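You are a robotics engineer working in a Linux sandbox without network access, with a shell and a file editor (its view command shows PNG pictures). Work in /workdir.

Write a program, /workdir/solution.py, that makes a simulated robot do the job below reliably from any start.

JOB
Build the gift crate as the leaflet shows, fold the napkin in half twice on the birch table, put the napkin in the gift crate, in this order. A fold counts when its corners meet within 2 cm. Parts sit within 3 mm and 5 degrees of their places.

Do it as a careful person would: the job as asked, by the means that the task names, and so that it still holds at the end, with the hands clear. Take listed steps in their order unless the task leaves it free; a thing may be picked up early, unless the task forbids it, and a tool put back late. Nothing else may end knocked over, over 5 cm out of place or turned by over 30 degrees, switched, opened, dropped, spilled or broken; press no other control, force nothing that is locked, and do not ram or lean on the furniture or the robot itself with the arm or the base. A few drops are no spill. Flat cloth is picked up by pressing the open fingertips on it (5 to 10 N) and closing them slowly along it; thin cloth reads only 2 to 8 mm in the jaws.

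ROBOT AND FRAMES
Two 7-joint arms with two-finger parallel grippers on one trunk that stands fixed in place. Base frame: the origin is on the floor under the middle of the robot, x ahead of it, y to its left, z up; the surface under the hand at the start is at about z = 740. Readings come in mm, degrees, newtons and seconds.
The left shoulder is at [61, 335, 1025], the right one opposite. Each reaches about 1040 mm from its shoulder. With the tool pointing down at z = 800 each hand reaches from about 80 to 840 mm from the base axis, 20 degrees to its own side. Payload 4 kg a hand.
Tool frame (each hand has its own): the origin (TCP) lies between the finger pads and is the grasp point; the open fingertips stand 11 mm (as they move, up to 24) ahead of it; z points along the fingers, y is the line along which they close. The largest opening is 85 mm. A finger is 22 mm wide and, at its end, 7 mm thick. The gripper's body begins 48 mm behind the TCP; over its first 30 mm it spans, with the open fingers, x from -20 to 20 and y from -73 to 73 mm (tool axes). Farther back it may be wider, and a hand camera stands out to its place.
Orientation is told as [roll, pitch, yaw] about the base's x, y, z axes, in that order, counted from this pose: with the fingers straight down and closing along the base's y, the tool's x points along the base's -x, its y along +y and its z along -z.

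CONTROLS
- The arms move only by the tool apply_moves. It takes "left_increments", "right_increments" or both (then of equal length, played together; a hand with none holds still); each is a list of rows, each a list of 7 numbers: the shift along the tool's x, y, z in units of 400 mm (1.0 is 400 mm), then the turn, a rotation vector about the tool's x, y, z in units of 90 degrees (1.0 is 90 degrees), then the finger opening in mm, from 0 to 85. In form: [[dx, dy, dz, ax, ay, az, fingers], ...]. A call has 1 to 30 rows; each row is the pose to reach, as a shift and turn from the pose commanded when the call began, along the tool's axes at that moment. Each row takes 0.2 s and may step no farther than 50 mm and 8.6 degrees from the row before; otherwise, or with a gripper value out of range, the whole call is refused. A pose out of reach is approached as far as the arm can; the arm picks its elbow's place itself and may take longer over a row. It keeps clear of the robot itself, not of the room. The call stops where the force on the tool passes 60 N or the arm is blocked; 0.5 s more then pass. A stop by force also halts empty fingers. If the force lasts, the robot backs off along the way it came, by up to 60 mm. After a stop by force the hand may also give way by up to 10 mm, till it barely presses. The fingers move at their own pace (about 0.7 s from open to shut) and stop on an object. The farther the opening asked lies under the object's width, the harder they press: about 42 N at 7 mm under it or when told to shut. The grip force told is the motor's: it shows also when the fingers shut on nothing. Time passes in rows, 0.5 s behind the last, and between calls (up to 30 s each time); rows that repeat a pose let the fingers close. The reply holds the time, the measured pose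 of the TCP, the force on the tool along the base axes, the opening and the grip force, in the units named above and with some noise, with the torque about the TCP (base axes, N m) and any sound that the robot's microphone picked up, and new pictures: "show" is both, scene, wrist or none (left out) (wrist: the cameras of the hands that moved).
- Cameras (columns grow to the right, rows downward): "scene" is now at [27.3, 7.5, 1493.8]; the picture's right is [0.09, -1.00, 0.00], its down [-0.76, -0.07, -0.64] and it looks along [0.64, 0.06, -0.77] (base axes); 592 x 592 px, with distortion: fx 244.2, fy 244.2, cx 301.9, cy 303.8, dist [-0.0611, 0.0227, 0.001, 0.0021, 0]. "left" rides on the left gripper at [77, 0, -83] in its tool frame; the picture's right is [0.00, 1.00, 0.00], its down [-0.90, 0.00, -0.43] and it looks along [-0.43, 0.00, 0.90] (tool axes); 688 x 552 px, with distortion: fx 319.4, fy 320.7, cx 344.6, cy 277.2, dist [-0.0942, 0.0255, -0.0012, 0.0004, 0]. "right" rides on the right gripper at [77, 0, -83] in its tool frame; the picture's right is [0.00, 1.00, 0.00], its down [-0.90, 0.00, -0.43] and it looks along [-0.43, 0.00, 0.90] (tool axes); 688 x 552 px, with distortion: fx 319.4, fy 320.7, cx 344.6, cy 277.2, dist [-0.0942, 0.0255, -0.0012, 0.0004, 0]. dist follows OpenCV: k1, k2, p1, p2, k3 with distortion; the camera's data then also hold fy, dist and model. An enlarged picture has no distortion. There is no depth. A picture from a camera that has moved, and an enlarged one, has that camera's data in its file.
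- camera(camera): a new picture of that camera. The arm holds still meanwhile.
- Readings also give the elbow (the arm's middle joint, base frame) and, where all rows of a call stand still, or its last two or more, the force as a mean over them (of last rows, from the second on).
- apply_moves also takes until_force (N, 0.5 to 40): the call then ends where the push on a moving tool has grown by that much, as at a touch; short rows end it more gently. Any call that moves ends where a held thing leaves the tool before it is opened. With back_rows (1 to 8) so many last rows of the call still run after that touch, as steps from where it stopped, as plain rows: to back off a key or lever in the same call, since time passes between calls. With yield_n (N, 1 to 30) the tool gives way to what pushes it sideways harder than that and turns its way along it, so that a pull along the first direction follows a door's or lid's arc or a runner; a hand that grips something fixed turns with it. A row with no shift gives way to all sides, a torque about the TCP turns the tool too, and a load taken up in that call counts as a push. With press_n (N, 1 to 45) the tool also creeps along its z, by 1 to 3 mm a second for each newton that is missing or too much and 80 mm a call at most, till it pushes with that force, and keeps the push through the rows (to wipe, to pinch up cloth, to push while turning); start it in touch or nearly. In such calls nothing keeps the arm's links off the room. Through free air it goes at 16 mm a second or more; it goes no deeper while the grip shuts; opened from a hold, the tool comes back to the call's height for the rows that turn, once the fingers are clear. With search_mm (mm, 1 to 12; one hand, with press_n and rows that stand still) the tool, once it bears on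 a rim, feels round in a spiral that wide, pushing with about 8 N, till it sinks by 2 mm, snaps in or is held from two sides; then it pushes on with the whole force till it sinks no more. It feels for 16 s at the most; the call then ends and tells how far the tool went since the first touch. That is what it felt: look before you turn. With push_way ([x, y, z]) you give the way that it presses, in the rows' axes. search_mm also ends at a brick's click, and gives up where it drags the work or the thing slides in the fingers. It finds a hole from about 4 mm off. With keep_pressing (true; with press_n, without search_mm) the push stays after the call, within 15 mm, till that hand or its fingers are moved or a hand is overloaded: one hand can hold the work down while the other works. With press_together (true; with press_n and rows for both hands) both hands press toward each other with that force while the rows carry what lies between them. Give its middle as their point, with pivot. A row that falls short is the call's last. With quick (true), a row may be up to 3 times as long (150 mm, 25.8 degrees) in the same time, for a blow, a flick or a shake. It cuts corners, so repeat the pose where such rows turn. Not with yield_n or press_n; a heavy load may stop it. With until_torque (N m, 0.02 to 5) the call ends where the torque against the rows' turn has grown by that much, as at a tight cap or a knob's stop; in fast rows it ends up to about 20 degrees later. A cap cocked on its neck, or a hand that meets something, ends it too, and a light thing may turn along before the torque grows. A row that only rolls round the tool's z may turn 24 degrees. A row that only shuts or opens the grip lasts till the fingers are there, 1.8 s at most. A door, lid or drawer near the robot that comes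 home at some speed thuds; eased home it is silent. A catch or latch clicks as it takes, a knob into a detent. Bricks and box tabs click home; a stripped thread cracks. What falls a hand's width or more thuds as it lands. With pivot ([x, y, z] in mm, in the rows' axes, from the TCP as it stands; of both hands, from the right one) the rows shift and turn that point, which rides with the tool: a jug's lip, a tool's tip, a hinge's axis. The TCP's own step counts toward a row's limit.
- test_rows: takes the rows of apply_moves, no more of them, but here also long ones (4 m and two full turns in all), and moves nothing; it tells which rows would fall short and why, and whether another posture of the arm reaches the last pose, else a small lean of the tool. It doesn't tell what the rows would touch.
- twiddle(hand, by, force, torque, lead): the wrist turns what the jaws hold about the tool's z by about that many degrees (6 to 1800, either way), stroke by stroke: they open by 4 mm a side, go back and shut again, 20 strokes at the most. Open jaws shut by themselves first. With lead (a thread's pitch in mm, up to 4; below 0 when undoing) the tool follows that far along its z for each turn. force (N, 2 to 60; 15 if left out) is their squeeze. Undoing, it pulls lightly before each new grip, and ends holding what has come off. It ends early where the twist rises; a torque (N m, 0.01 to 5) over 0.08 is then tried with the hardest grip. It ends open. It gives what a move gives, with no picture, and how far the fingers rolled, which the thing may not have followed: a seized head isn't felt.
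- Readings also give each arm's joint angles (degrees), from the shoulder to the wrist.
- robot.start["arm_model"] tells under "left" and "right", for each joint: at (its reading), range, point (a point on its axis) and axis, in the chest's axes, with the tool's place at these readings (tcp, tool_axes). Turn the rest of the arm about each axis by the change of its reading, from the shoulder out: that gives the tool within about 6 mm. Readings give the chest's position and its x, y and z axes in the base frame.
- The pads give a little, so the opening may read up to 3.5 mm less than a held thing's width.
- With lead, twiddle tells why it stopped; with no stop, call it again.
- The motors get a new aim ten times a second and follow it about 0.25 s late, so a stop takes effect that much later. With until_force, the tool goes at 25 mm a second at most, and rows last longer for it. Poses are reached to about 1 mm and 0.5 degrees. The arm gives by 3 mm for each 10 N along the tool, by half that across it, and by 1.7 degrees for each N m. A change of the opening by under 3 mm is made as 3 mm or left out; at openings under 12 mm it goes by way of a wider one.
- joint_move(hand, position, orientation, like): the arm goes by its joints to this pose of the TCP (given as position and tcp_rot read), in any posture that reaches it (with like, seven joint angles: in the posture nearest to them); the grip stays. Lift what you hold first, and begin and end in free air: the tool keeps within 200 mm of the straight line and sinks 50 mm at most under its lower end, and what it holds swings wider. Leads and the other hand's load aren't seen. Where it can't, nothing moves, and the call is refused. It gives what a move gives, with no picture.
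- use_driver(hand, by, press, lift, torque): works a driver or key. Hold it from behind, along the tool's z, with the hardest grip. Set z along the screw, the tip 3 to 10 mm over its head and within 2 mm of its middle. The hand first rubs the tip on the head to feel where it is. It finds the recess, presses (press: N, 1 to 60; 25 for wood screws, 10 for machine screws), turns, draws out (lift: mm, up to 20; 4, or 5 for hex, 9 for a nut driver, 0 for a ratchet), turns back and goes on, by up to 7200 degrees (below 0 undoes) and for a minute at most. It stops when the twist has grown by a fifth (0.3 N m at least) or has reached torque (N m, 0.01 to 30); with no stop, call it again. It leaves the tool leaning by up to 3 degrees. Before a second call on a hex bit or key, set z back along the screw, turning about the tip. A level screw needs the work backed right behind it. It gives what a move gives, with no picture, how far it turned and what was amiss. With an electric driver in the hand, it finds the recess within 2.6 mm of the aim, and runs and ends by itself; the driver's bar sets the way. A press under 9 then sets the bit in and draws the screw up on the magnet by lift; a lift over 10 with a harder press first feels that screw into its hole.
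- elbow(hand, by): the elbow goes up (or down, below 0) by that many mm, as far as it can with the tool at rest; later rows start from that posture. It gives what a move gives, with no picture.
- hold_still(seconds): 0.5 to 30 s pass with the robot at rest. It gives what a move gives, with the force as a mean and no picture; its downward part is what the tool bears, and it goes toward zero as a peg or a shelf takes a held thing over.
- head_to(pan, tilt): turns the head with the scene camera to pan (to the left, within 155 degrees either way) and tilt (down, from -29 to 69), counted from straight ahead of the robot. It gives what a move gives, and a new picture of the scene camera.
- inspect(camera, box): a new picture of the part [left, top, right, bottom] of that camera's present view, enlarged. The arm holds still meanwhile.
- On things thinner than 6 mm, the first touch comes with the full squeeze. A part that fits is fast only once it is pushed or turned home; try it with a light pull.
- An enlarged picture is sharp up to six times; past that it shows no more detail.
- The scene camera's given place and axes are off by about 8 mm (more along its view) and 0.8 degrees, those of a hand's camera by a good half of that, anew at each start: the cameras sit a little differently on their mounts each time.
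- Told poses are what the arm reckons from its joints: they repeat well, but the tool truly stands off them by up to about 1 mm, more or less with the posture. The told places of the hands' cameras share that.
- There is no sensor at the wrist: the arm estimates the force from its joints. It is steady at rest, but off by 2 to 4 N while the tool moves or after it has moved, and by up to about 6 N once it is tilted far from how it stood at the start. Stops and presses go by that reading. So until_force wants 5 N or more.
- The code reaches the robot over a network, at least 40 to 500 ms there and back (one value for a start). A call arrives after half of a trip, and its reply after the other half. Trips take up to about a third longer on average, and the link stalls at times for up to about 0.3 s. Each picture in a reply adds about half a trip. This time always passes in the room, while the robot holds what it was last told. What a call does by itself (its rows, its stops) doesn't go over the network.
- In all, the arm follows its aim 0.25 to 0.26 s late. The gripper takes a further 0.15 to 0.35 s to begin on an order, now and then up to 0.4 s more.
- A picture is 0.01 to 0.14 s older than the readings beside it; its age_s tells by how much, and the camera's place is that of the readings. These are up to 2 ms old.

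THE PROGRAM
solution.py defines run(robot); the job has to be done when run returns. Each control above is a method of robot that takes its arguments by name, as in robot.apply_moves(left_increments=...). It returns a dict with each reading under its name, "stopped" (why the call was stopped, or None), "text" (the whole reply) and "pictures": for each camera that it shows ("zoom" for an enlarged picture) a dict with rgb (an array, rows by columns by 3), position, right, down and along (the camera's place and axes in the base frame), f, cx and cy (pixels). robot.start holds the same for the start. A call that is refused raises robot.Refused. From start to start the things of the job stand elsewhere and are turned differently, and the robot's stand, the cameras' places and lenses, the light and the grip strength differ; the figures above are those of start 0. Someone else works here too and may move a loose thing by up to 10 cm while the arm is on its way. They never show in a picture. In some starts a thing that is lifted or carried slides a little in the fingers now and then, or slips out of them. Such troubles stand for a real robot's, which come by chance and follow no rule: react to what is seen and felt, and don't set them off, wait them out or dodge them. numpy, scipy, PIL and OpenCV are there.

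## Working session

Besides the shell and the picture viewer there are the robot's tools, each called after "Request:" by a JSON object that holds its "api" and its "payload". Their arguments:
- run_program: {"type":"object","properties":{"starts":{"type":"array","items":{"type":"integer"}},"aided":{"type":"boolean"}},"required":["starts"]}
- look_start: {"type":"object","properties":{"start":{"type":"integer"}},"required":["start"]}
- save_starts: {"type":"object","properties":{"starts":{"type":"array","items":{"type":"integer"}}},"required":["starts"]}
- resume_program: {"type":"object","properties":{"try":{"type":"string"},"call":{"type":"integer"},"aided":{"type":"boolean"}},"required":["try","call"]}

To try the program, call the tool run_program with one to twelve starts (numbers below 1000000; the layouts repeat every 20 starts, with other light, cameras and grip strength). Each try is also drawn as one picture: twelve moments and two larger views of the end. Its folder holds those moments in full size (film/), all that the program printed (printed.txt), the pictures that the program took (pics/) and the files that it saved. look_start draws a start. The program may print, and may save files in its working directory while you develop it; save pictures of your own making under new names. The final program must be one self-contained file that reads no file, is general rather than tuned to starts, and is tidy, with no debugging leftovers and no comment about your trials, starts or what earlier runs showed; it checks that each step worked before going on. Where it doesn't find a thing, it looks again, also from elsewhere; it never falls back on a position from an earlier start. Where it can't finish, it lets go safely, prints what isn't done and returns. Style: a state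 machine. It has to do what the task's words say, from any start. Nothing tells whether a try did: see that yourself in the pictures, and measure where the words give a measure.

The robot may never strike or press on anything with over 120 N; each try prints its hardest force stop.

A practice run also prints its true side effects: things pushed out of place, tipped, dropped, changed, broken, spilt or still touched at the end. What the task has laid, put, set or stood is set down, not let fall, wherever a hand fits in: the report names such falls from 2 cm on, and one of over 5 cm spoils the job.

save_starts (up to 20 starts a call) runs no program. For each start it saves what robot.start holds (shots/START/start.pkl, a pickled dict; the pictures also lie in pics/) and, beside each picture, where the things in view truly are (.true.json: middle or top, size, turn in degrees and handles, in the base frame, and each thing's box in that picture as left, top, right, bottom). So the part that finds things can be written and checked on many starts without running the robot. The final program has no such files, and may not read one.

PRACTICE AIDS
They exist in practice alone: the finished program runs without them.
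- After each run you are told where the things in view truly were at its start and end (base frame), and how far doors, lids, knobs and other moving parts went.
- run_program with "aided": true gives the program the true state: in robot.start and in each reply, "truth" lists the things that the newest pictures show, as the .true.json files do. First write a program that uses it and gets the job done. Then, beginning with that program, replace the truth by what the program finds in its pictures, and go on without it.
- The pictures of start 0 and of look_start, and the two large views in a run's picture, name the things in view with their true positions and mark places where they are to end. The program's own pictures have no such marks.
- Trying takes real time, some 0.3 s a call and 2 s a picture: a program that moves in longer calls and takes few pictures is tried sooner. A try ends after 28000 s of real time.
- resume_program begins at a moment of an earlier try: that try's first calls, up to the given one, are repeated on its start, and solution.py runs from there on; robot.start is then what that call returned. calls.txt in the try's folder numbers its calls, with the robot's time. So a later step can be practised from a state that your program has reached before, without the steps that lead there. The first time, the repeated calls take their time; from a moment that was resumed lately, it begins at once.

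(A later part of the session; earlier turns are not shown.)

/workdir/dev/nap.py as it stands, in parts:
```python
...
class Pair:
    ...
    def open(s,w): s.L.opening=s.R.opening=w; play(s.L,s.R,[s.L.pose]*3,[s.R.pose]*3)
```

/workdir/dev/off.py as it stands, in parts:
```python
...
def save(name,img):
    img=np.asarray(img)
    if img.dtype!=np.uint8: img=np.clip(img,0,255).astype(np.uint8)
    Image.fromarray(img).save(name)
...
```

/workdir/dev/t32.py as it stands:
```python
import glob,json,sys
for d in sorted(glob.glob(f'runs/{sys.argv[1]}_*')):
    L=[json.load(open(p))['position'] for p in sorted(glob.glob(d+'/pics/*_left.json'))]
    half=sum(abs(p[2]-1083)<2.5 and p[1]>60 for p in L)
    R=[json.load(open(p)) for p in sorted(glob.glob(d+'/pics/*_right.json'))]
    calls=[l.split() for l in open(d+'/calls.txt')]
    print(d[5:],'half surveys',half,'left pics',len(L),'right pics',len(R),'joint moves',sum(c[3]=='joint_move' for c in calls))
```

Request:
{"api": "run_program", "payload": {"starts": [2003,2004,2005,2007,2008,2009,2010,2016,2006,2027,2011,2002]}}

```text
start 2003: the program ran to its end; ended at 914 s after 518 calls; force stops 0; side effects: none; picture: runs/147_start2003/film.png
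truly, at the start (base frame, mm): gift crate middle [391.0, -134.0, 770.0], turned -84.0 degrees; purple slat middle [248.0, -418.0, 752.0], turned -90.0 degrees; purple slat middle [284.0, -420.0, 752.0], turned -90.0 degrees; orange slat middle [461.0, -418.0, 752.0], turned -90.0 degrees; orange slat middle [497.0, -420.0, 752.0], turned -90.0 degrees; purple slat middle [319.0, -422.0, 752.0], turned -90.0 degrees; purple slat middle [355.0, -418.0, 752.0], turned -90.0 degrees; orange slat middle [532.0, -422.0, 752.0], turned -90.0 degrees; orange slat middle [685.0, -449.0, 744.0], turned -71.0 degrees; purple slat middle [390.0, -420.0, 752.0], turned -90.0 degrees; purple slat middle [426.0, -422.0, 752.0], turned -90.0 degrees; napkin middle [671.0, 365.0, 759.0], its own corners [[601.0, 463.0, 745.0], [585.0, 281.0, 756.0], [739.0, 264.0, 745.0], [760.0, 444.0, 745.0]], 30% lying open; birch table top [498.0, 0.0, 740.0], turned -90.0 degrees; gift crate top [391.0, -134.0, 751.0], turned -84.0 degrees; crate leaflet middle [649.0, -48.0, 873.0], turned -90.0 degrees; slat board middle [408.0, -420.0, 744.0], turned -90.0 degrees
truly, at the end (base frame, mm): gift crate middle [391.0, -134.0, 770.0], turned -84.0 degrees; purple slat middle [287.0, -144.0, 791.0], turned 96.0 degrees; purple slat middle [495.0, -124.0, 791.0], turned 95.0 degrees; orange slat middle [381.0, -30.0, 764.0], turned -175.0 degrees; orange slat middle [401.0, -237.0, 764.0], turned -175.0 degrees; purple slat middle [495.0, -124.0, 773.0], turned -84.0 degrees; purple slat middle [287.0, -143.0, 773.0], turned -85.0 degrees; orange slat middle [381.0, -30.0, 782.0], turned -174.0 degrees; orange slat middle [401.0, -237.0, 782.0], turned -174.0 degrees; purple slat middle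 [495.0, -123.0, 755.0], turned -85.0 degrees; purple slat middle [287.0, -144.0, 755.0], turned -85.0 degrees; napkin middle [393.0, -123.0, 755.0], its own corners [[461.0, -35.0, 752.0], [458.0, -36.0, 755.0], [457.0, -49.0, 766.0], [451.0, -37.0, 752.0]], 26% lying open; birch table top [498.0, 0.0, 740.0], turned -90.0 degrees; gift crate top [391.0, -134.0, 751.0], turned -84.0 degrees; crate leaflet middle [649.0, -48.0, 873.0], turned -90.0 degrees; slat board middle [408.0, -420.0, 744.0], turned -90.0 degrees
The crate is built and the folded napkin lies in it.

start 2004: the program ran to its end; ended at 812 s after 496 calls; force stops 0; side effects: none; picture: runs/147_start2004/film.png
truly, at the start (base frame, mm): gift crate middle [381.0, -111.0, 770.0], turned -106.0 degrees; purple slat middle [248.0, -418.0, 752.0], turned -90.0 degrees; purple slat middle [284.0, -420.0, 752.0], turned -90.0 degrees; orange slat middle [461.0, -418.0, 752.0], turned -90.0 degrees; orange slat middle [497.0, -420.0, 752.0], turned -90.0 degrees; purple slat middle [319.0, -422.0, 752.0], turned -90.0 degrees; purple slat middle [355.0, -418.0, 752.0], turned -90.0 degrees; orange slat middle [532.0, -422.0, 752.0], turned -90.0 degrees; orange slat middle [673.0, -349.0, 749.0], turned -20.0 degrees; purple slat middle [390.0, -420.0, 752.0], turned -90.0 degrees; purple slat middle [426.0, -422.0, 752.0], turned -90.0 degrees; napkin middle [589.0, 286.0, 759.0], its own corners [[514.0, 380.0, 745.0], [508.0, 198.0, 756.0], [662.0, 189.0, 745.0], [674.0, 370.0, 745.0]], 30% lying open; birch table top [498.0, 0.0, 740.0], turned -90.0 degrees; gift crate top [381.0, -111.0, 751.0], turned -106.0 degrees; slat board middle [408.0, -420.0, 744.0],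 turned -90.0 degrees; crate leaflet middle [676.0, -49.0, 873.0], turned -89.0 degrees
truly, at the end (base frame, mm): gift crate middle [381.0, -111.0, 770.0], turned -105.0 degrees; purple slat middle [280.0, -84.0, 791.0], turned 75.0 degrees; purple slat middle [482.0, -138.0, 791.0], turned -105.0 degrees; orange slat middle [408.0, -11.0, 764.0], turned 165.0 degrees; orange slat middle [353.0, -212.0, 764.0], turned 165.0 degrees; purple slat middle [281.0, -84.0, 773.0], turned -105.0 degrees; purple slat middle [482.0, -138.0, 773.0], turned -105.0 degrees; orange slat middle [408.0, -10.0, 782.0], turned 165.0 degrees; orange slat middle [354.0, -211.0, 782.0], turned -15.0 degrees; purple slat middle [482.0, -139.0, 755.0], turned -105.0 degrees; purple slat middle [281.0, -84.0, 755.0], turned -105.0 degrees; napkin middle [384.0, -100.0, 755.0], its own corners [[479.0, -45.0, 754.0], [481.0, -47.0, 755.0], [473.0, -46.0, 758.0], [474.0, -47.0, 753.0]], 26% lying open; birch table top [498.0, 0.0, 740.0], turned -90.0 degrees; gift crate top [381.0, -111.0, 751.0], turned -105.0 degrees; slat board middle [408.0, -420.0, 744.0], turned -90.0 degrees; crate leaflet middle [676.0, -49.0, 873.0], turned -89.0 degrees
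The crate is built and the folded napkin lies in it.

start 2005: the program ran to its end; ended at 929 s after 569 calls; force stops 0; side effects: none; picture: runs/147_start2005/film.png
truly, at the start (base frame, mm): gift crate middle [404.0, -109.0, 770.0], turned -85.0 degrees; purple slat middle [240.0, -425.0, 752.0], turned -89.0 degrees; purple slat middle [276.0, -426.0, 752.0], turned -89.0 degrees; orange slat middle [453.0, -419.0, 752.0], turned -89.0 degrees; orange slat middle [514.0, -470.0, 752.0], turned -94.0 degrees; purple slat middle [312.0, -427.0, 752.0], turned -89.0 degrees; purple slat middle [347.0, -422.0, 752.0], turned -89.0 degrees; orange slat middle [696.0, -446.0, 744.0], turned -106.0 degrees; orange slat middle [560.0, -417.0, 752.0], turned -89.0 degrees; purple slat middle [382.0, -423.0, 752.0], turned -89.0 degrees; purple slat middle [418.0, -424.0, 752.0], turned -89.0 degrees; napkin middle [629.0, 319.0, 759.0], its own corners [[518.0, 365.0, 745.0], [600.0, 203.0, 756.0], [740.0, 269.0, 745.0], [662.0, 433.0, 745.0]], 30% lying open; birch table top [498.0, 0.0, 740.0], turned -90.0 degrees; gift crate top [404.0, -109.0, 751.0], turned -85.0 degrees; slat board middle [400.0, -423.0, 744.0], turned -89.0 degrees; crate leaflet middle [654.0, -57.0, 873.0], turned -88.0 degrees
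truly, at the end (base frame, mm): gift crate middle [404.0, -110.0, 770.0], turned -84.0 degrees; purple slat middle [301.0, -122.0, 791.0], turned 96.0 degrees; purple slat middle [508.0, -99.0, 791.0], turned 96.0 degrees; orange slat middle [393.0, -7.0, 764.0], turned -174.0 degrees; orange slat middle [416.0, -214.0, 764.0], turned -174.0 degrees; purple slat middle [507.0, -99.0, 773.0], turned -84.0 degrees; purple slat middle [301.0, -121.0, 773.0], turned -84.0 degrees; orange slat middle [416.0, -214.0, 782.0], turned -174.0 degrees; orange slat middle [393.0, -7.0, 782.0], turned -174.0 degrees; purple slat middle [301.0, -121.0, 755.0], turned -84.0 degrees; purple slat middle [508.0, -99.0, 755.0], turned -84.0 degrees; napkin middle [414.0, -101.0, 759.0], its own corners [[471.0, -16.0, 752.0], [477.0, -18.0, 753.0], [465.0, -18.0, 756.0], [463.0, -17.0, 752.0]], 23% lying open; birch table top [498.0, 0.0, 740.0], turned -90.0 degrees; gift crate top [404.0, -110.0, 751.0], turned -84.0 degrees; crate leaflet middle [654.0, -57.0, 873.0], turned -88.0 degrees; slat board middle [400.0, -423.0, 744.0], turned -89.0 degrees
The crate is built and the folded napkin lies in it.

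start 2007: the program ran to its end; ended at 778 s after 443 calls; force stops 0; side effects: none; picture: runs/147_start2007/film.png
truly, at the start (base frame, mm): gift crate middle [413.0, -169.0, 770.0], turned -100.0 degrees; purple slat middle [248.0, -468.0, 752.0], turned -90.0 degrees; purple slat middle [284.0, -470.0, 752.0], turned -90.0 degrees; orange slat middle [461.0, -468.0, 752.0], turned -90.0 degrees; orange slat middle [497.0, -470.0, 752.0], turned -90.0 degrees; purple slat middle [324.0, -441.0, 752.0], turned 91.0 degrees; purple slat middle [355.0, -468.0, 752.0], turned -90.0 degrees; orange slat middle [698.0, -494.0, 744.0], turned 104.0 degrees; orange slat middle [541.0, -529.0, 752.0], turned 93.0 degrees; purple slat middle [390.0, -470.0, 752.0], turned -90.0 degrees; purple slat middle [426.0, -472.0, 752.0], turned -90.0 degrees; napkin middle [675.0, 279.0, 759.0], its own corners [[599.0, 372.0, 745.0], [594.0, 191.0, 756.0], [748.0, 182.0, 745.0], [759.0, 363.0, 745.0]], 30% lying open; birch table top [498.0, -50.0, 740.0], turned -90.0 degrees; gift crate top [413.0, -169.0, 751.0], turned -100.0 degrees; crate leaflet middle [667.0, -96.0, 873.0], turned -91.0 degrees; slat board middle [408.0, -470.0, 744.0], turned -90.0 degrees
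truly, at the end (base frame, mm): gift crate middle [414.0, -170.0, 770.0], turned -100.0 degrees; purple slat middle [311.0, -151.0, 791.0], turned 80.0 degrees; purple slat middle [516.0, -188.0, 791.0], turned -100.0 degrees; orange slat middle [432.0, -68.0, 764.0], turned 170.0 degrees; orange slat middle [396.0, -272.0, 764.0], turned 170.0 degrees; purple slat middle [311.0, -152.0, 773.0], turned 80.0 degrees; purple slat middle [516.0, -189.0, 773.0], turned -100.0 degrees; orange slat middle [395.0, -272.0, 782.0], turned -10.0 degrees; orange slat middle [432.0, -68.0, 782.0], turned -10.0 degrees; purple slat middle [516.0, -188.0, 755.0], turned -100.0 degrees; purple slat middle [311.0, -152.0, 755.0], turned -100.0 degrees; napkin middle [420.0, -160.0, 756.0], its own corners [[510.0, -98.0, 753.0], [508.0, -99.0, 754.0], [499.0, -99.0, 757.0], [501.0, -97.0, 752.0]], 24% lying open; birch table top [498.0, -50.0, 740.0], turned -90.0 degrees; gift crate top [414.0, -170.0, 751.0], turned -100.0 degrees; crate leaflet middle [667.0, -96.0, 873.0], turned -91.0 degrees; slat board middle [408.0, -470.0, 744.0], turned -90.0 degrees
The crate is built and the folded napkin lies in it.

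start 2008: the program ran to its end; ended at 1082 s after 544 calls; force stops 0; side effects: none; picture: runs/147_start2008/film.png
truly, at the start (base frame, mm): gift crate middle [404.0, -46.0, 770.0], turned -92.0 degrees; purple slat middle [237.0, -272.0, 752.0], turned 94.0 degrees; purple slat middle [284.0, -320.0, 752.0], turned -90.0 degrees; orange slat middle [461.0, -318.0, 752.0], turned -90.0 degrees; orange slat middle [497.0, -320.0, 752.0], turned -90.0 degrees; purple slat middle [319.0, -322.0, 752.0], turned -90.0 degrees; purple slat middle [355.0, -318.0, 752.0], turned -90.0 degrees; orange slat middle [532.0, -322.0, 752.0], turned -90.0 degrees; orange slat middle [707.0, -320.0, 744.0], turned -62.0 degrees; purple slat middle [390.0, -320.0, 752.0], turned -90.0 degrees; purple slat middle [426.0, -322.0, 752.0], turned -90.0 degrees; napkin middle [657.0, 411.0, 759.0], its own corners [[565.0, 490.0, 745.0], [593.0, 310.0, 756.0], [746.0, 329.0, 745.0], [724.0, 509.0, 745.0]], 30% lying open; birch table top [498.0, 100.0, 740.0], turned -90.0 degrees; gift crate top [404.0, -46.0, 751.0], turned -92.0 degrees; crate leaflet middle [666.0, 60.0, 873.0], turned -91.0 degrees; slat board middle [408.0, -320.0, 744.0], turned -90.0 degrees
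truly, at the end (base frame, mm): gift crate middle [404.0, -45.0, 770.0], turned -92.0 degrees; purple slat middle [301.0, -40.0, 791.0], turned -93.0 degrees; purple slat middle [509.0, -49.0, 791.0], turned 88.0 degrees; orange slat middle [409.0, 59.0, 764.0], turned 178.0 degrees; orange slat middle [400.0, -149.0, 764.0], turned 178.0 degrees; purple slat middle [301.0, -40.0, 773.0], turned -92.0 degrees; purple slat middle [509.0, -49.0, 773.0], turned -92.0 degrees; orange slat middle [409.0, 59.0, 782.0], turned 178.0 degrees; orange slat middle [401.0, -148.0, 782.0], turned 178.0 degrees; purple slat middle [508.0, -49.0, 755.0], turned -93.0 degrees; purple slat middle [300.0, -40.0, 755.0], turned -92.0 degrees; napkin middle [411.0, -33.0, 757.0], its own corners [[486.0, 44.0, 753.0], [491.0, 39.0, 754.0], [483.0, 39.0, 755.0], [478.0, 43.0, 752.0]], 25% lying open; birch table top [498.0, 100.0, 740.0], turned -90.0 degrees; gift crate top [404.0, -45.0, 751.0], turned -92.0 degrees; crate leaflet middle [666.0, 60.0, 873.0], turned -91.0 degrees; slat board middle [408.0, -320.0, 744.0], turned -90.0 degrees
The crate is built and the folded napkin lies in it.

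start 2009: the program ran to its end; ended at 796 s after 444 calls; force stops 0; side effects: none; picture: runs/147_start2009/film.png
truly, at the start (base frame, mm): gift crate middle [464.0, -178.0, 770.0], turned -96.0 degrees; purple slat middle [292.0, -474.0, 752.0], turned -88.0 degrees; purple slat middle [327.0, -475.0, 752.0], turned -88.0 degrees; orange slat middle [505.0, -467.0, 752.0], turned -88.0 degrees; orange slat middle [540.0, -468.0, 752.0], turned -88.0 degrees; purple slat middle [363.0, -476.0, 752.0], turned -88.0 degrees; purple slat middle [398.0, -470.0, 752.0], turned -88.0 degrees; orange slat middle [576.0, -469.0, 752.0], turned -88.0 degrees; orange slat middle [743.0, -466.0, 744.0], turned -65.0 degrees; purple slat middle [434.0, -471.0, 752.0], turned -88.0 degrees; purple slat middle [469.0, -472.0, 752.0], turned -88.0 degrees; napkin middle [674.0, 353.0, 759.0], its own corners [[627.0, 463.0, 745.0], [572.0, 290.0, 756.0], [717.0, 239.0, 745.0], [778.0, 410.0, 745.0]], 30% lying open; birch table top [548.0, -50.0, 740.0], turned -90.0 degrees; gift crate top [464.0, -178.0, 751.0], turned -96.0 degrees; slat board middle [451.0, -471.0, 744.0], turned -88.0 degrees; crate leaflet middle [718.0, -94.0, 873.0], turned -90.0 degrees
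truly, at the end (base frame, mm): gift crate middle [464.0, -178.0, 770.0], turned -95.0 degrees; purple slat middle [569.0, -187.0, 791.0], turned -95.0 degrees; purple slat middle [361.0, -169.0, 791.0], turned -95.0 degrees; orange slat middle [473.0, -75.0, 764.0], turned 175.0 degrees; orange slat middle [456.0, -282.0, 764.0], turned 175.0 degrees; purple slat middle [361.0, -170.0, 773.0], turned -95.0 degrees; purple slat middle [567.0, -187.0, 773.0], turned -95.0 degrees; orange slat middle [473.0, -75.0, 782.0], turned 175.0 degrees; orange slat middle [455.0, -282.0, 782.0], turned 175.0 degrees; purple slat middle [568.0, -187.0, 755.0], turned -95.0 degrees; purple slat middle [361.0, -170.0, 755.0], turned -95.0 degrees; napkin middle [467.0, -165.0, 755.0], its own corners [[557.0, -99.0, 753.0], [556.0, -98.0, 754.0], [549.0, -99.0, 756.0], [548.0, -99.0, 752.0]], 26% lying open; birch table top [548.0, -50.0, 740.0], turned -90.0 degrees; gift crate top [464.0, -178.0, 751.0], turned -95.0 degrees; crate leaflet middle [718.0, -94.0, 873.0], turned -90.0 degrees; slat board middle [451.0, -471.0, 744.0], turned -88.0 degrees
The crate is built and the folded napkin lies in it.

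start 2010: the program ran to its end; ended at 823 s after 464 calls; force stops 0; side effects: none; picture: runs/147_start2010/film.png
truly, at the start (base frame, mm): gift crate middle [420.0, -177.0, 770.0], turned -98.0 degrees; purple slat middle [248.0, -468.0, 752.0], turned -90.0 degrees; purple slat middle [284.0, -470.0, 752.0], turned -90.0 degrees; orange slat middle [461.0, -468.0, 752.0], turned -90.0 degrees; orange slat middle [497.0, -470.0, 752.0], turned -90.0 degrees; purple slat middle [319.0, -472.0, 752.0], turned -90.0 degrees; purple slat middle [355.0, -468.0, 752.0], turned -90.0 degrees; orange slat middle [532.0, -472.0, 752.0], turned -90.0 degrees; orange slat middle [664.0, -395.0, 749.0], turned -158.0 degrees; purple slat middle [390.0, -470.0, 752.0], turned -90.0 degrees; purple slat middle [426.0, -472.0, 752.0], turned -90.0 degrees; napkin middle [659.0, 277.0, 759.0], its own corners [[610.0, 387.0, 745.0], [558.0, 213.0, 756.0], [705.0, 164.0, 745.0], [762.0, 337.0, 745.0]], 30% lying open; birch table top [498.0, -50.0, 740.0], turned -90.0 degrees; gift crate top [420.0, -177.0, 751.0], turned -98.0 degrees; crate leaflet middle [675.0, -98.0, 873.0], turned -89.0 degrees; slat board middle [408.0, -470.0, 744.0], turned -90.0 degrees
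truly, at the end (base frame, mm): gift crate middle [420.0, -177.0, 770.0], turned -98.0 degrees; purple slat middle [317.0, -163.0, 791.0], turned 83.0 degrees; purple slat middle [523.0, -191.0, 791.0], turned -98.0 degrees; orange slat middle [433.0, -73.0, 764.0], turned 172.0 degrees; orange slat middle [406.0, -280.0, 764.0], turned 172.0 degrees; purple slat middle [317.0, -163.0, 773.0], turned -97.0 degrees; purple slat middle [524.0, -190.0, 773.0], turned -98.0 degrees; orange slat middle [434.0, -74.0, 782.0], turned 172.0 degrees; orange slat middle [407.0, -280.0, 782.0], turned 173.0 degrees; purple slat middle [317.0, -163.0, 755.0], turned -97.0 degrees; purple slat middle [524.0, -191.0, 755.0], turned -97.0 degrees; napkin middle [424.0, -166.0, 754.0], its own corners [[511.0, -98.0, 754.0], [514.0, -99.0, 755.0], [502.0, -102.0, 755.0], [504.0, -99.0, 752.0]], 26% lying open; birch table top [498.0, -50.0, 740.0], turned -90.0 degrees; gift crate top [420.0, -177.0, 751.0], turned -98.0 degrees; crate leaflet middle [675.0, -98.0, 873.0], turned -89.0 degrees; slat board middle [408.0, -470.0, 744.0], turned -90.0 degrees
The crate is built and the folded napkin lies in it.

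start 2016: the program ran to its end; ended at 769 s after 471 calls; force stops 0; side effects: none; picture: runs/147_start2016/film.png
truly, at the start (base frame, mm): gift crate middle [396.0, -196.0, 770.0], turned -86.0 degrees; purple slat middle [248.0, -468.0, 752.0], turned -90.0 degrees; purple slat middle [284.0, -470.0, 752.0], turned -90.0 degrees; orange slat middle [461.0, -468.0, 752.0], turned -90.0 degrees; orange slat middle [497.0, -470.0, 752.0], turned -90.0 degrees; purple slat middle [319.0, -472.0, 752.0], turned -90.0 degrees; purple slat middle [355.0, -468.0, 752.0], turned -90.0 degrees; orange slat middle [532.0, -472.0, 752.0], turned -90.0 degrees; orange slat middle [643.0, -469.0, 749.0], turned 128.0 degrees; purple slat middle [390.0, -470.0, 752.0], turned -90.0 degrees; purple slat middle [426.0, -472.0, 752.0], turned -90.0 degrees; napkin middle [638.0, 325.0, 759.0], its own corners [[566.0, 421.0, 745.0], [554.0, 240.0, 756.0], [708.0, 225.0, 745.0], [725.0, 406.0, 745.0]], 30% lying open; birch table top [498.0, -50.0, 740.0], turned -90.0 degrees; gift crate top [396.0, -196.0, 751.0], turned -86.0 degrees; slat board middle [408.0, -470.0, 744.0], turned -90.0 degrees; crate leaflet middle [657.0, -97.0, 873.0], turned -94.0 degrees
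truly, at the end (base frame, mm): gift crate middle [396.0, -196.0, 770.0], turned -86.0 degrees; purple slat middle [293.0, -203.0, 791.0], turned -85.0 degrees; purple slat middle [499.0, -188.0, 791.0], turned -86.0 degrees; orange slat middle [388.0, -92.0, 764.0], turned -176.0 degrees; orange slat middle [404.0, -300.0, 764.0], turned -176.0 degrees; purple slat middle [292.0, -204.0, 773.0], turned -86.0 degrees; purple slat middle [500.0, -189.0, 773.0], turned -86.0 degrees; orange slat middle [388.0, -92.0, 782.0], turned -176.0 degrees; orange slat middle [404.0, -299.0, 782.0], turned 4.0 degrees; purple slat middle [292.0, -204.0, 755.0], turned -86.0 degrees; purple slat middle [500.0, -189.0, 755.0], turned -86.0 degrees; napkin middle [398.0, -188.0, 754.0], its own corners [[468.0, -101.0, 753.0], [469.0, -103.0, 754.0], [460.0, -108.0, 760.0], [461.0, -104.0, 752.0]], 26% lying open; birch table top [498.0, -50.0, 740.0], turned -90.0 degrees; gift crate top [396.0, -196.0, 751.0], turned -86.0 degrees; crate leaflet middle [657.0, -97.0, 873.0], turned -94.0 degrees; slat board middle [408.0, -470.0, 744.0], turned -90.0 degrees
The crate is built and the folded napkin lies in it.

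start 2006: the program ran to its end; ended at 917 s after 496 calls; force stops 0; side effects: none; picture: runs/147_start2006/film.png
truly, at the start (base frame, mm): gift crate middle [388.0, -170.0, 770.0], turned -110.0 degrees; purple slat middle [224.0, -502.0, 744.0], turned 88.0 degrees; purple slat middle [284.0, -470.0, 752.0], turned -90.0 degrees; orange slat middle [461.0, -468.0, 752.0], turned -90.0 degrees; orange slat middle [497.0, -470.0, 752.0], turned -90.0 degrees; purple slat middle [319.0, -472.0, 752.0], turned -90.0 degrees; purple slat middle [355.0, -468.0, 752.0], turned -90.0 degrees; orange slat middle [532.0, -472.0, 752.0], turned -90.0 degrees; orange slat middle [700.0, -472.0, 744.0], turned 117.0 degrees; purple slat middle [390.0, -470.0, 752.0], turned -90.0 degrees; purple slat middle [426.0, -472.0, 752.0], turned -90.0 degrees; napkin middle [656.0, 243.0, 759.0], its own corners [[577.0, 334.0, 745.0], [578.0, 152.0, 756.0], [732.0, 149.0, 745.0], [737.0, 330.0, 745.0]], 30% lying open; birch table top [498.0, -50.0, 740.0], turned -90.0 degrees; gift crate top [388.0, -170.0, 751.0], turned -110.0 degrees; slat board middle [408.0, -470.0, 744.0], turned -90.0 degrees; crate leaflet middle [677.0, -93.0, 873.0], turned -89.0 degrees
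truly, at the end (base frame, mm): gift crate middle [388.0, -170.0, 770.0], turned -110.0 degrees; purple slat middle [290.0, -135.0, 791.0], turned -110.0 degrees; purple slat middle [486.0, -206.0, 791.0], turned -110.0 degrees; orange slat middle [423.0, -72.0, 764.0], turned 160.0 degrees; orange slat middle [353.0, -268.0, 764.0], turned 160.0 degrees; purple slat middle [486.0, -205.0, 773.0], turned -110.0 degrees; purple slat middle [290.0, -135.0, 773.0], turned -110.0 degrees; orange slat middle [423.0, -72.0, 782.0], turned 160.0 degrees; orange slat middle [352.0, -268.0, 782.0], turned -20.0 degrees; purple slat middle [290.0, -135.0, 755.0], turned -110.0 degrees; purple slat middle [486.0, -205.0, 755.0], turned -110.0 degrees; napkin middle [399.0, -161.0, 758.0], its own corners [[493.0, -110.0, 754.0], [491.0, -111.0, 755.0], [482.0, -112.0, 761.0], [484.0, -109.0, 752.0]], 22% lying open; birch table top [498.0, -50.0, 740.0], turned -90.0 degrees; gift crate top [388.0, -170.0, 751.0], turned -110.0 degrees; slat board middle [408.0, -470.0, 744.0], turned -90.0 degrees; crate leaflet middle [677.0, -93.0, 873.0], turned -89.0 degrees
The crate is built and the folded napkin lies in it.

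start 2027: the program ran to its end; ended at 783 s after 458 calls; force stops 0; side effects: none; picture: runs/147_start2027/film.png
truly, at the start (base frame, mm): gift crate middle [413.0, -169.0, 770.0], turned -100.0 degrees; purple slat middle [248.0, -468.0, 752.0], turned -90.0 degrees; purple slat middle [284.0, -470.0, 752.0], turned -90.0 degrees; orange slat middle [461.0, -468.0, 752.0], turned -90.0 degrees; orange slat middle [497.0, -470.0, 752.0], turned -90.0 degrees; purple slat middle [324.0, -441.0, 752.0], turned 91.0 degrees; purple slat middle [355.0, -468.0, 752.0], turned -90.0 degrees; orange slat middle [698.0, -494.0, 744.0], turned 104.0 degrees; orange slat middle [541.0, -529.0, 752.0], turned 93.0 degrees; purple slat middle [390.0, -470.0, 752.0], turned -90.0 degrees; purple slat middle [426.0, -472.0, 752.0], turned -90.0 degrees; napkin middle [675.0, 279.0, 759.0], its own corners [[599.0, 372.0, 745.0], [594.0, 191.0, 756.0], [748.0, 182.0, 745.0], [759.0, 363.0, 745.0]], 30% lying open; birch table top [498.0, -50.0, 740.0], turned -90.0 degrees; gift crate top [413.0, -169.0, 751.0], turned -100.0 degrees; crate leaflet middle [667.0, -96.0, 873.0], turned -91.0 degrees; slat board middle [408.0, -470.0, 744.0], turned -90.0 degrees
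truly, at the end (base frame, mm): gift crate middle [412.0, -170.0, 770.0], turned -100.0 degrees; purple slat middle [310.0, -153.0, 791.0], turned 80.0 degrees; purple slat middle [515.0, -188.0, 791.0], turned -100.0 degrees; orange slat middle [430.0, -68.0, 764.0], turned 170.0 degrees; orange slat middle [395.0, -273.0, 764.0], turned 170.0 degrees; purple slat middle [311.0, -152.0, 773.0], turned 80.0 degrees; purple slat middle [515.0, -189.0, 773.0], turned -100.0 degrees; orange slat middle [395.0, -273.0, 782.0], turned -10.0 degrees; orange slat middle [430.0, -68.0, 782.0], turned -10.0 degrees; purple slat middle [515.0, -188.0, 755.0], turned -100.0 degrees; purple slat middle [310.0, -153.0, 755.0], turned -100.0 degrees; napkin middle [423.0, -160.0, 757.0], its own corners [[512.0, -100.0, 752.0], [511.0, -101.0, 754.0], [503.0, -98.0, 759.0], [505.0, -97.0, 752.0]], 24% lying open; birch table top [498.0, -50.0, 740.0], turned -90.0 degrees; gift crate top [412.0, -170.0, 751.0], turned -100.0 degrees; crate leaflet middle [667.0, -96.0, 873.0], turned -91.0 degrees; slat board middle [408.0, -470.0, 744.0], turned -90.0 degrees
The crate is built and the folded napkin lies in it.

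start 2011: the program ran to its end; ended at 1103 s after 607 calls; force stops 0; side effects: none; picture: runs/147_start2011/film.png
truly, at the start (base frame, mm): gift crate middle [453.0, -188.0, 770.0], turned -94.0 degrees; purple slat middle [293.0, -409.0, 752.0], turned -93.0 degrees; purple slat middle [334.0, -470.0, 752.0], turned -90.0 degrees; orange slat middle [511.0, -468.0, 752.0], turned -90.0 degrees; orange slat middle [547.0, -470.0, 752.0], turned -90.0 degrees; purple slat middle [365.0, -517.0, 752.0], turned 89.0 degrees; purple slat middle [405.0, -468.0, 752.0], turned -90.0 degrees; orange slat middle [582.0, -472.0, 752.0], turned -90.0 degrees; orange slat middle [708.0, -471.0, 744.0], turned 117.0 degrees; purple slat middle [440.0, -470.0, 752.0], turned -90.0 degrees; purple slat middle [476.0, -472.0, 752.0], turned -90.0 degrees; napkin middle [658.0, 317.0, 759.0], its own corners [[584.0, 412.0, 745.0], [576.0, 230.0, 756.0], [730.0, 219.0, 745.0], [743.0, 400.0, 745.0]], 30% lying open; birch table top [548.0, -50.0, 740.0], turned -90.0 degrees; gift crate top [453.0, -188.0, 751.0], turned -94.0 degrees; crate leaflet middle [698.0, -108.0, 873.0], turned -89.0 degrees; slat board middle [458.0, -470.0, 744.0], turned -90.0 degrees
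truly, at the end (base frame, mm): gift crate middle [453.0, -190.0, 770.0], turned -94.0 degrees; purple slat middle [350.0, -183.0, 791.0], turned 86.0 degrees; purple slat middle [349.0, -183.0, 773.0], turned -94.0 degrees; orange slat middle [460.0, -86.0, 764.0], turned 176.0 degrees; orange slat middle [445.0, -294.0, 764.0], turned 176.0 degrees; purple slat middle [557.0, -197.0, 791.0], turned 86.0 degrees; purple slat middle [557.0, -197.0, 773.0], turned -94.0 degrees; orange slat middle [460.0, -86.0, 782.0], turned 176.0 degrees; orange slat middle [446.0, -294.0, 782.0], turned -4.0 degrees; purple slat middle [349.0, -183.0, 755.0], turned -94.0 degrees; purple slat middle [557.0, -197.0, 755.0], turned -94.0 degrees; napkin middle [455.0, -174.0, 755.0], its own corners [[534.0, -101.0, 752.0], [530.0, -96.0, 772.0], [524.0, -98.0, 770.0], [530.0, -108.0, 752.0]], 26% lying open; birch table top [548.0, -50.0, 740.0], turned -90.0 degrees; gift crate top [453.0, -190.0, 751.0], turned -94.0 degrees; crate leaflet middle [698.0, -108.0, 873.0], turned -89.0 degrees; slat board middle [458.0, -470.0, 744.0], turned -90.0 degrees
The crate is built and the folded napkin lies in it.

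start 2002: the program ran to its end; ended at 859 s after 513 calls; force stops 0; side effects: none; picture: runs/147_start2002/film.png
truly, at the start (base frame, mm): gift crate middle [412.0, -24.0, 770.0], turned -102.0 degrees; purple slat middle [248.0, -318.0, 752.0], turned -90.0 degrees; purple slat middle [284.0, -320.0, 752.0], turned -90.0 degrees; orange slat middle [461.0, -318.0, 752.0], turned -90.0 degrees; orange slat middle [673.0, -325.0, 744.0], turned 87.0 degrees; purple slat middle [319.0, -322.0, 752.0], turned -90.0 degrees; purple slat middle [355.0, -318.0, 752.0], turned -90.0 degrees; orange slat middle [532.0, -322.0, 752.0], turned -90.0 degrees; orange slat middle [568.0, -318.0, 752.0], turned -90.0 degrees; purple slat middle [390.0, -320.0, 752.0], turned -90.0 degrees; purple slat middle [426.0, -322.0, 752.0], turned -90.0 degrees; napkin middle [661.0, 436.0, 759.0], its own corners [[597.0, 538.0, 745.0], [570.0, 358.0, 756.0], [722.0, 331.0, 745.0], [754.0, 509.0, 745.0]], 30% lying open; birch table top [498.0, 100.0, 740.0], turned -90.0 degrees; gift crate top [412.0, -24.0, 751.0], turned -102.0 degrees; slat board middle [408.0, -320.0, 744.0], turned -90.0 degrees; crate leaflet middle [676.0, 55.0, 873.0], turned -90.0 degrees
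truly, at the end (base frame, mm): gift crate middle [411.0, -24.0, 770.0], turned -102.0 degrees; purple slat middle [309.0, -2.0, 791.0], turned 78.0 degrees; purple slat middle [513.0, -46.0, 791.0], turned -102.0 degrees; orange slat middle [432.0, 77.0, 764.0], turned 168.0 degrees; orange slat middle [389.0, -125.0, 782.0], turned -12.0 degrees; purple slat middle [310.0, -3.0, 773.0], turned -102.0 degrees; purple slat middle [513.0, -45.0, 773.0], turned -102.0 degrees; orange slat middle [389.0, -126.0, 764.0], turned 168.0 degrees; orange slat middle [433.0, 77.0, 782.0], turned 168.0 degrees; purple slat middle [513.0, -45.0, 755.0], turned -102.0 degrees; purple slat middle [310.0, -2.0, 755.0], turned -102.0 degrees; napkin middle [424.0, -15.0, 759.0], its own corners [[504.0, 47.0, 752.0], [511.0, 43.0, 753.0], [500.0, 45.0, 759.0], [500.0, 51.0, 752.0]], 23% lying open; birch table top [498.0, 100.0, 740.0], turned -90.0 degrees; gift crate top [411.0, -24.0, 751.0], turned -102.0 degrees; crate leaflet middle [676.0, 55.0, 873.0], turned -90.0 degrees; slat board middle [408.0, -320.0, 744.0], turned -90.0 degrees
The crate is built and the folded napkin lies in it.
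```

```bash
cd /workdir; python3 - <<'F'
import numpy as np
R={2003:[[461,-35,752],[458,-36,755],[457,-49,766],[451,-37,752]],
2004:[[479,-45,754],[481,-47,755],[473,-46,758],[474,-47,753]],
2005:[[471,-16,752],[477,-18,753],[465,-18,756],[463,-17,752]],
2007:[[510,-98,753],[508,-99,754],[499,-99,757],[501,-97,752]],
2008:[[486,44,753],[491,39,754],[483,39,755],[478,43,752]],
2009:[[557,-99,753],[556,-98,754],[549,-99,756],[548,-99,752]],
2010:[[511,-98,754],[514,-99,755],[502,-102,755],[504,-99,752]],
2016:[[468,-101,753],[469,-103,754],[460,-108,760],[461,-104,752]],
2006:[[493,-110,754],[491,-111,755],[482,-112,761],[484,-109,752]],
2027:[[512,-100,752],[511,-101,754],[503,-98,759],[505,-97,752]],
2011:[[534,-101,752],[530,-96,772],[524,-98,770],[530,-108,752]],
2002:[[504,47,752],[511,43,753],[500,45,759],[500,51,752]]}
for k,C in R.items():
    C=np.array(C,float); D=np.linalg.norm(C[:,None]-C,axis=-1)
    print(k,'all %.1f'%D.max(),'01 %.0f 23 %.0f 03 %.0f 12 %.0f'%(D[0,1],D[2,3],D[0,3],D[1,2]),'xy %.0f'%np.linalg.norm(C[:,None,:2]-C[:,:2],axis=-1).max())
F
python3 dev/t32.py 147; ls runs/147_start2011/pics/*_left.png | xargs -n1 basename | tr '\n' ' '
```

```text
2003 all 20.2 01 4 23 19 03 10 12 17 xy 15
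2004 all 8.6 01 3 23 5 03 5 12 9 xy 8
2005 all 14.1 01 6 23 5 03 8 12 12 xy 14
2007 all 11.7 01 2 23 6 03 9 12 9 xy 11
2008 all 13.7 01 7 23 7 03 8 12 8 xy 14
2009 all 9.1 01 2 23 4 03 9 12 7 xy 9
2010 all 12.4 01 3 23 5 03 7 12 12 xy 12
2016 all 12.7 01 2 23 9 03 8 12 12 xy 11
2006 all 13.2 01 2 23 10 03 9 12 11 xy 11
2027 all 11.6 01 2 23 7 03 8 12 10 xy 9
2011 all 23.3 01 21 23 21 03 8 12 7 xy 12
2002 all 13.6 01 8 23 9 03 6 12 13 xy 14
147_start2002 half surveys 2 left pics 24 right pics 64 joint moves 7
147_start2003 half surveys 3 left pics 26 right pics 62 joint moves 6
147_start2004 half surveys 1 left pics 22 right pics 70 joint moves 6
147_start2005 half surveys 5 left pics 32 right pics 62 joint moves 6
147_start2006 half surveys 1 left pics 22 right pics 69 joint moves 6
147_start2007 half surveys 1 left pics 22 right pics 60 joint moves 6
147_start2008 half surveys 3 left pics 26 right pics 72 joint moves 6
147_start2009 half surveys 1 left pics 22 right pics 60 joint moves 7
147_start2010 half surveys 2 left pics 24 right pics 60 joint moves 5
147_start2011 half surveys 6 left pics 37 right pics 68 joint moves 5
147_start2016 half surveys 1 left pics 22 right pics 62 joint moves 6
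147_start2027 half surveys 1 left pics 22 right pics 60 joint moves 6
000_left.png 367_left.png 369_left.png 371_left.png 373_left.png 376_left.png 378_left.png 380_left.png 382_left.png 393_left.png 413_left.png 435_left.png 440_left.png 463_left.png 465_left.png 487_left.png 489_left.png 511_left.png 513_left.png 531_left.png 533_left.png 555_left.png 557_left.png 579_left.png 581_left.png 597_left.png 609_left.png 611_left.png 618_left.png 620_left.png 630_left.png 633_left.png 635_left.png 642_left.png 644_left.png 655_left.png 662_left.png 
```

```bash
cd /workdir && python3 - <<'F'
from PIL import Image
import glob
a=[f'runs/147_start2011/pics/{n}_left.png' for n in ('597','609','618','630','633','642','662')]
b=sorted(glob.glob('runs/147_start2003/pics/*_left.png'))
a+= [b[-7],b[-6],b[-4],b[-1]]
print(a)
s=Image.new('RGB',(500*4,420*3))
for i,p in enumerate(a): s.paste(Image.open(p).crop((94,0,594,420)),((i%4)*500,(i//4)*420))
s.save('v/b.png')
F
```

```text
['runs/147_start2011/pics/597_left.png', 'runs/147_start2011/pics/609_left.png', 'runs/147_start2011/pics/618_left.png', 'runs/147_start2011/pics/630_left.png', 'runs/147_start2011/pics/633_left.png', 'runs/147_start2011/pics/642_left.png', 'runs/147_start2011/pics/662_left.png', 'runs/147_start2003/pics/526_left.png', 'runs/147_start2003/pics/538_left.png', 'runs/147_start2003/pics/549_left.png', 'runs/147_start2003/pics/570_left.png']
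```

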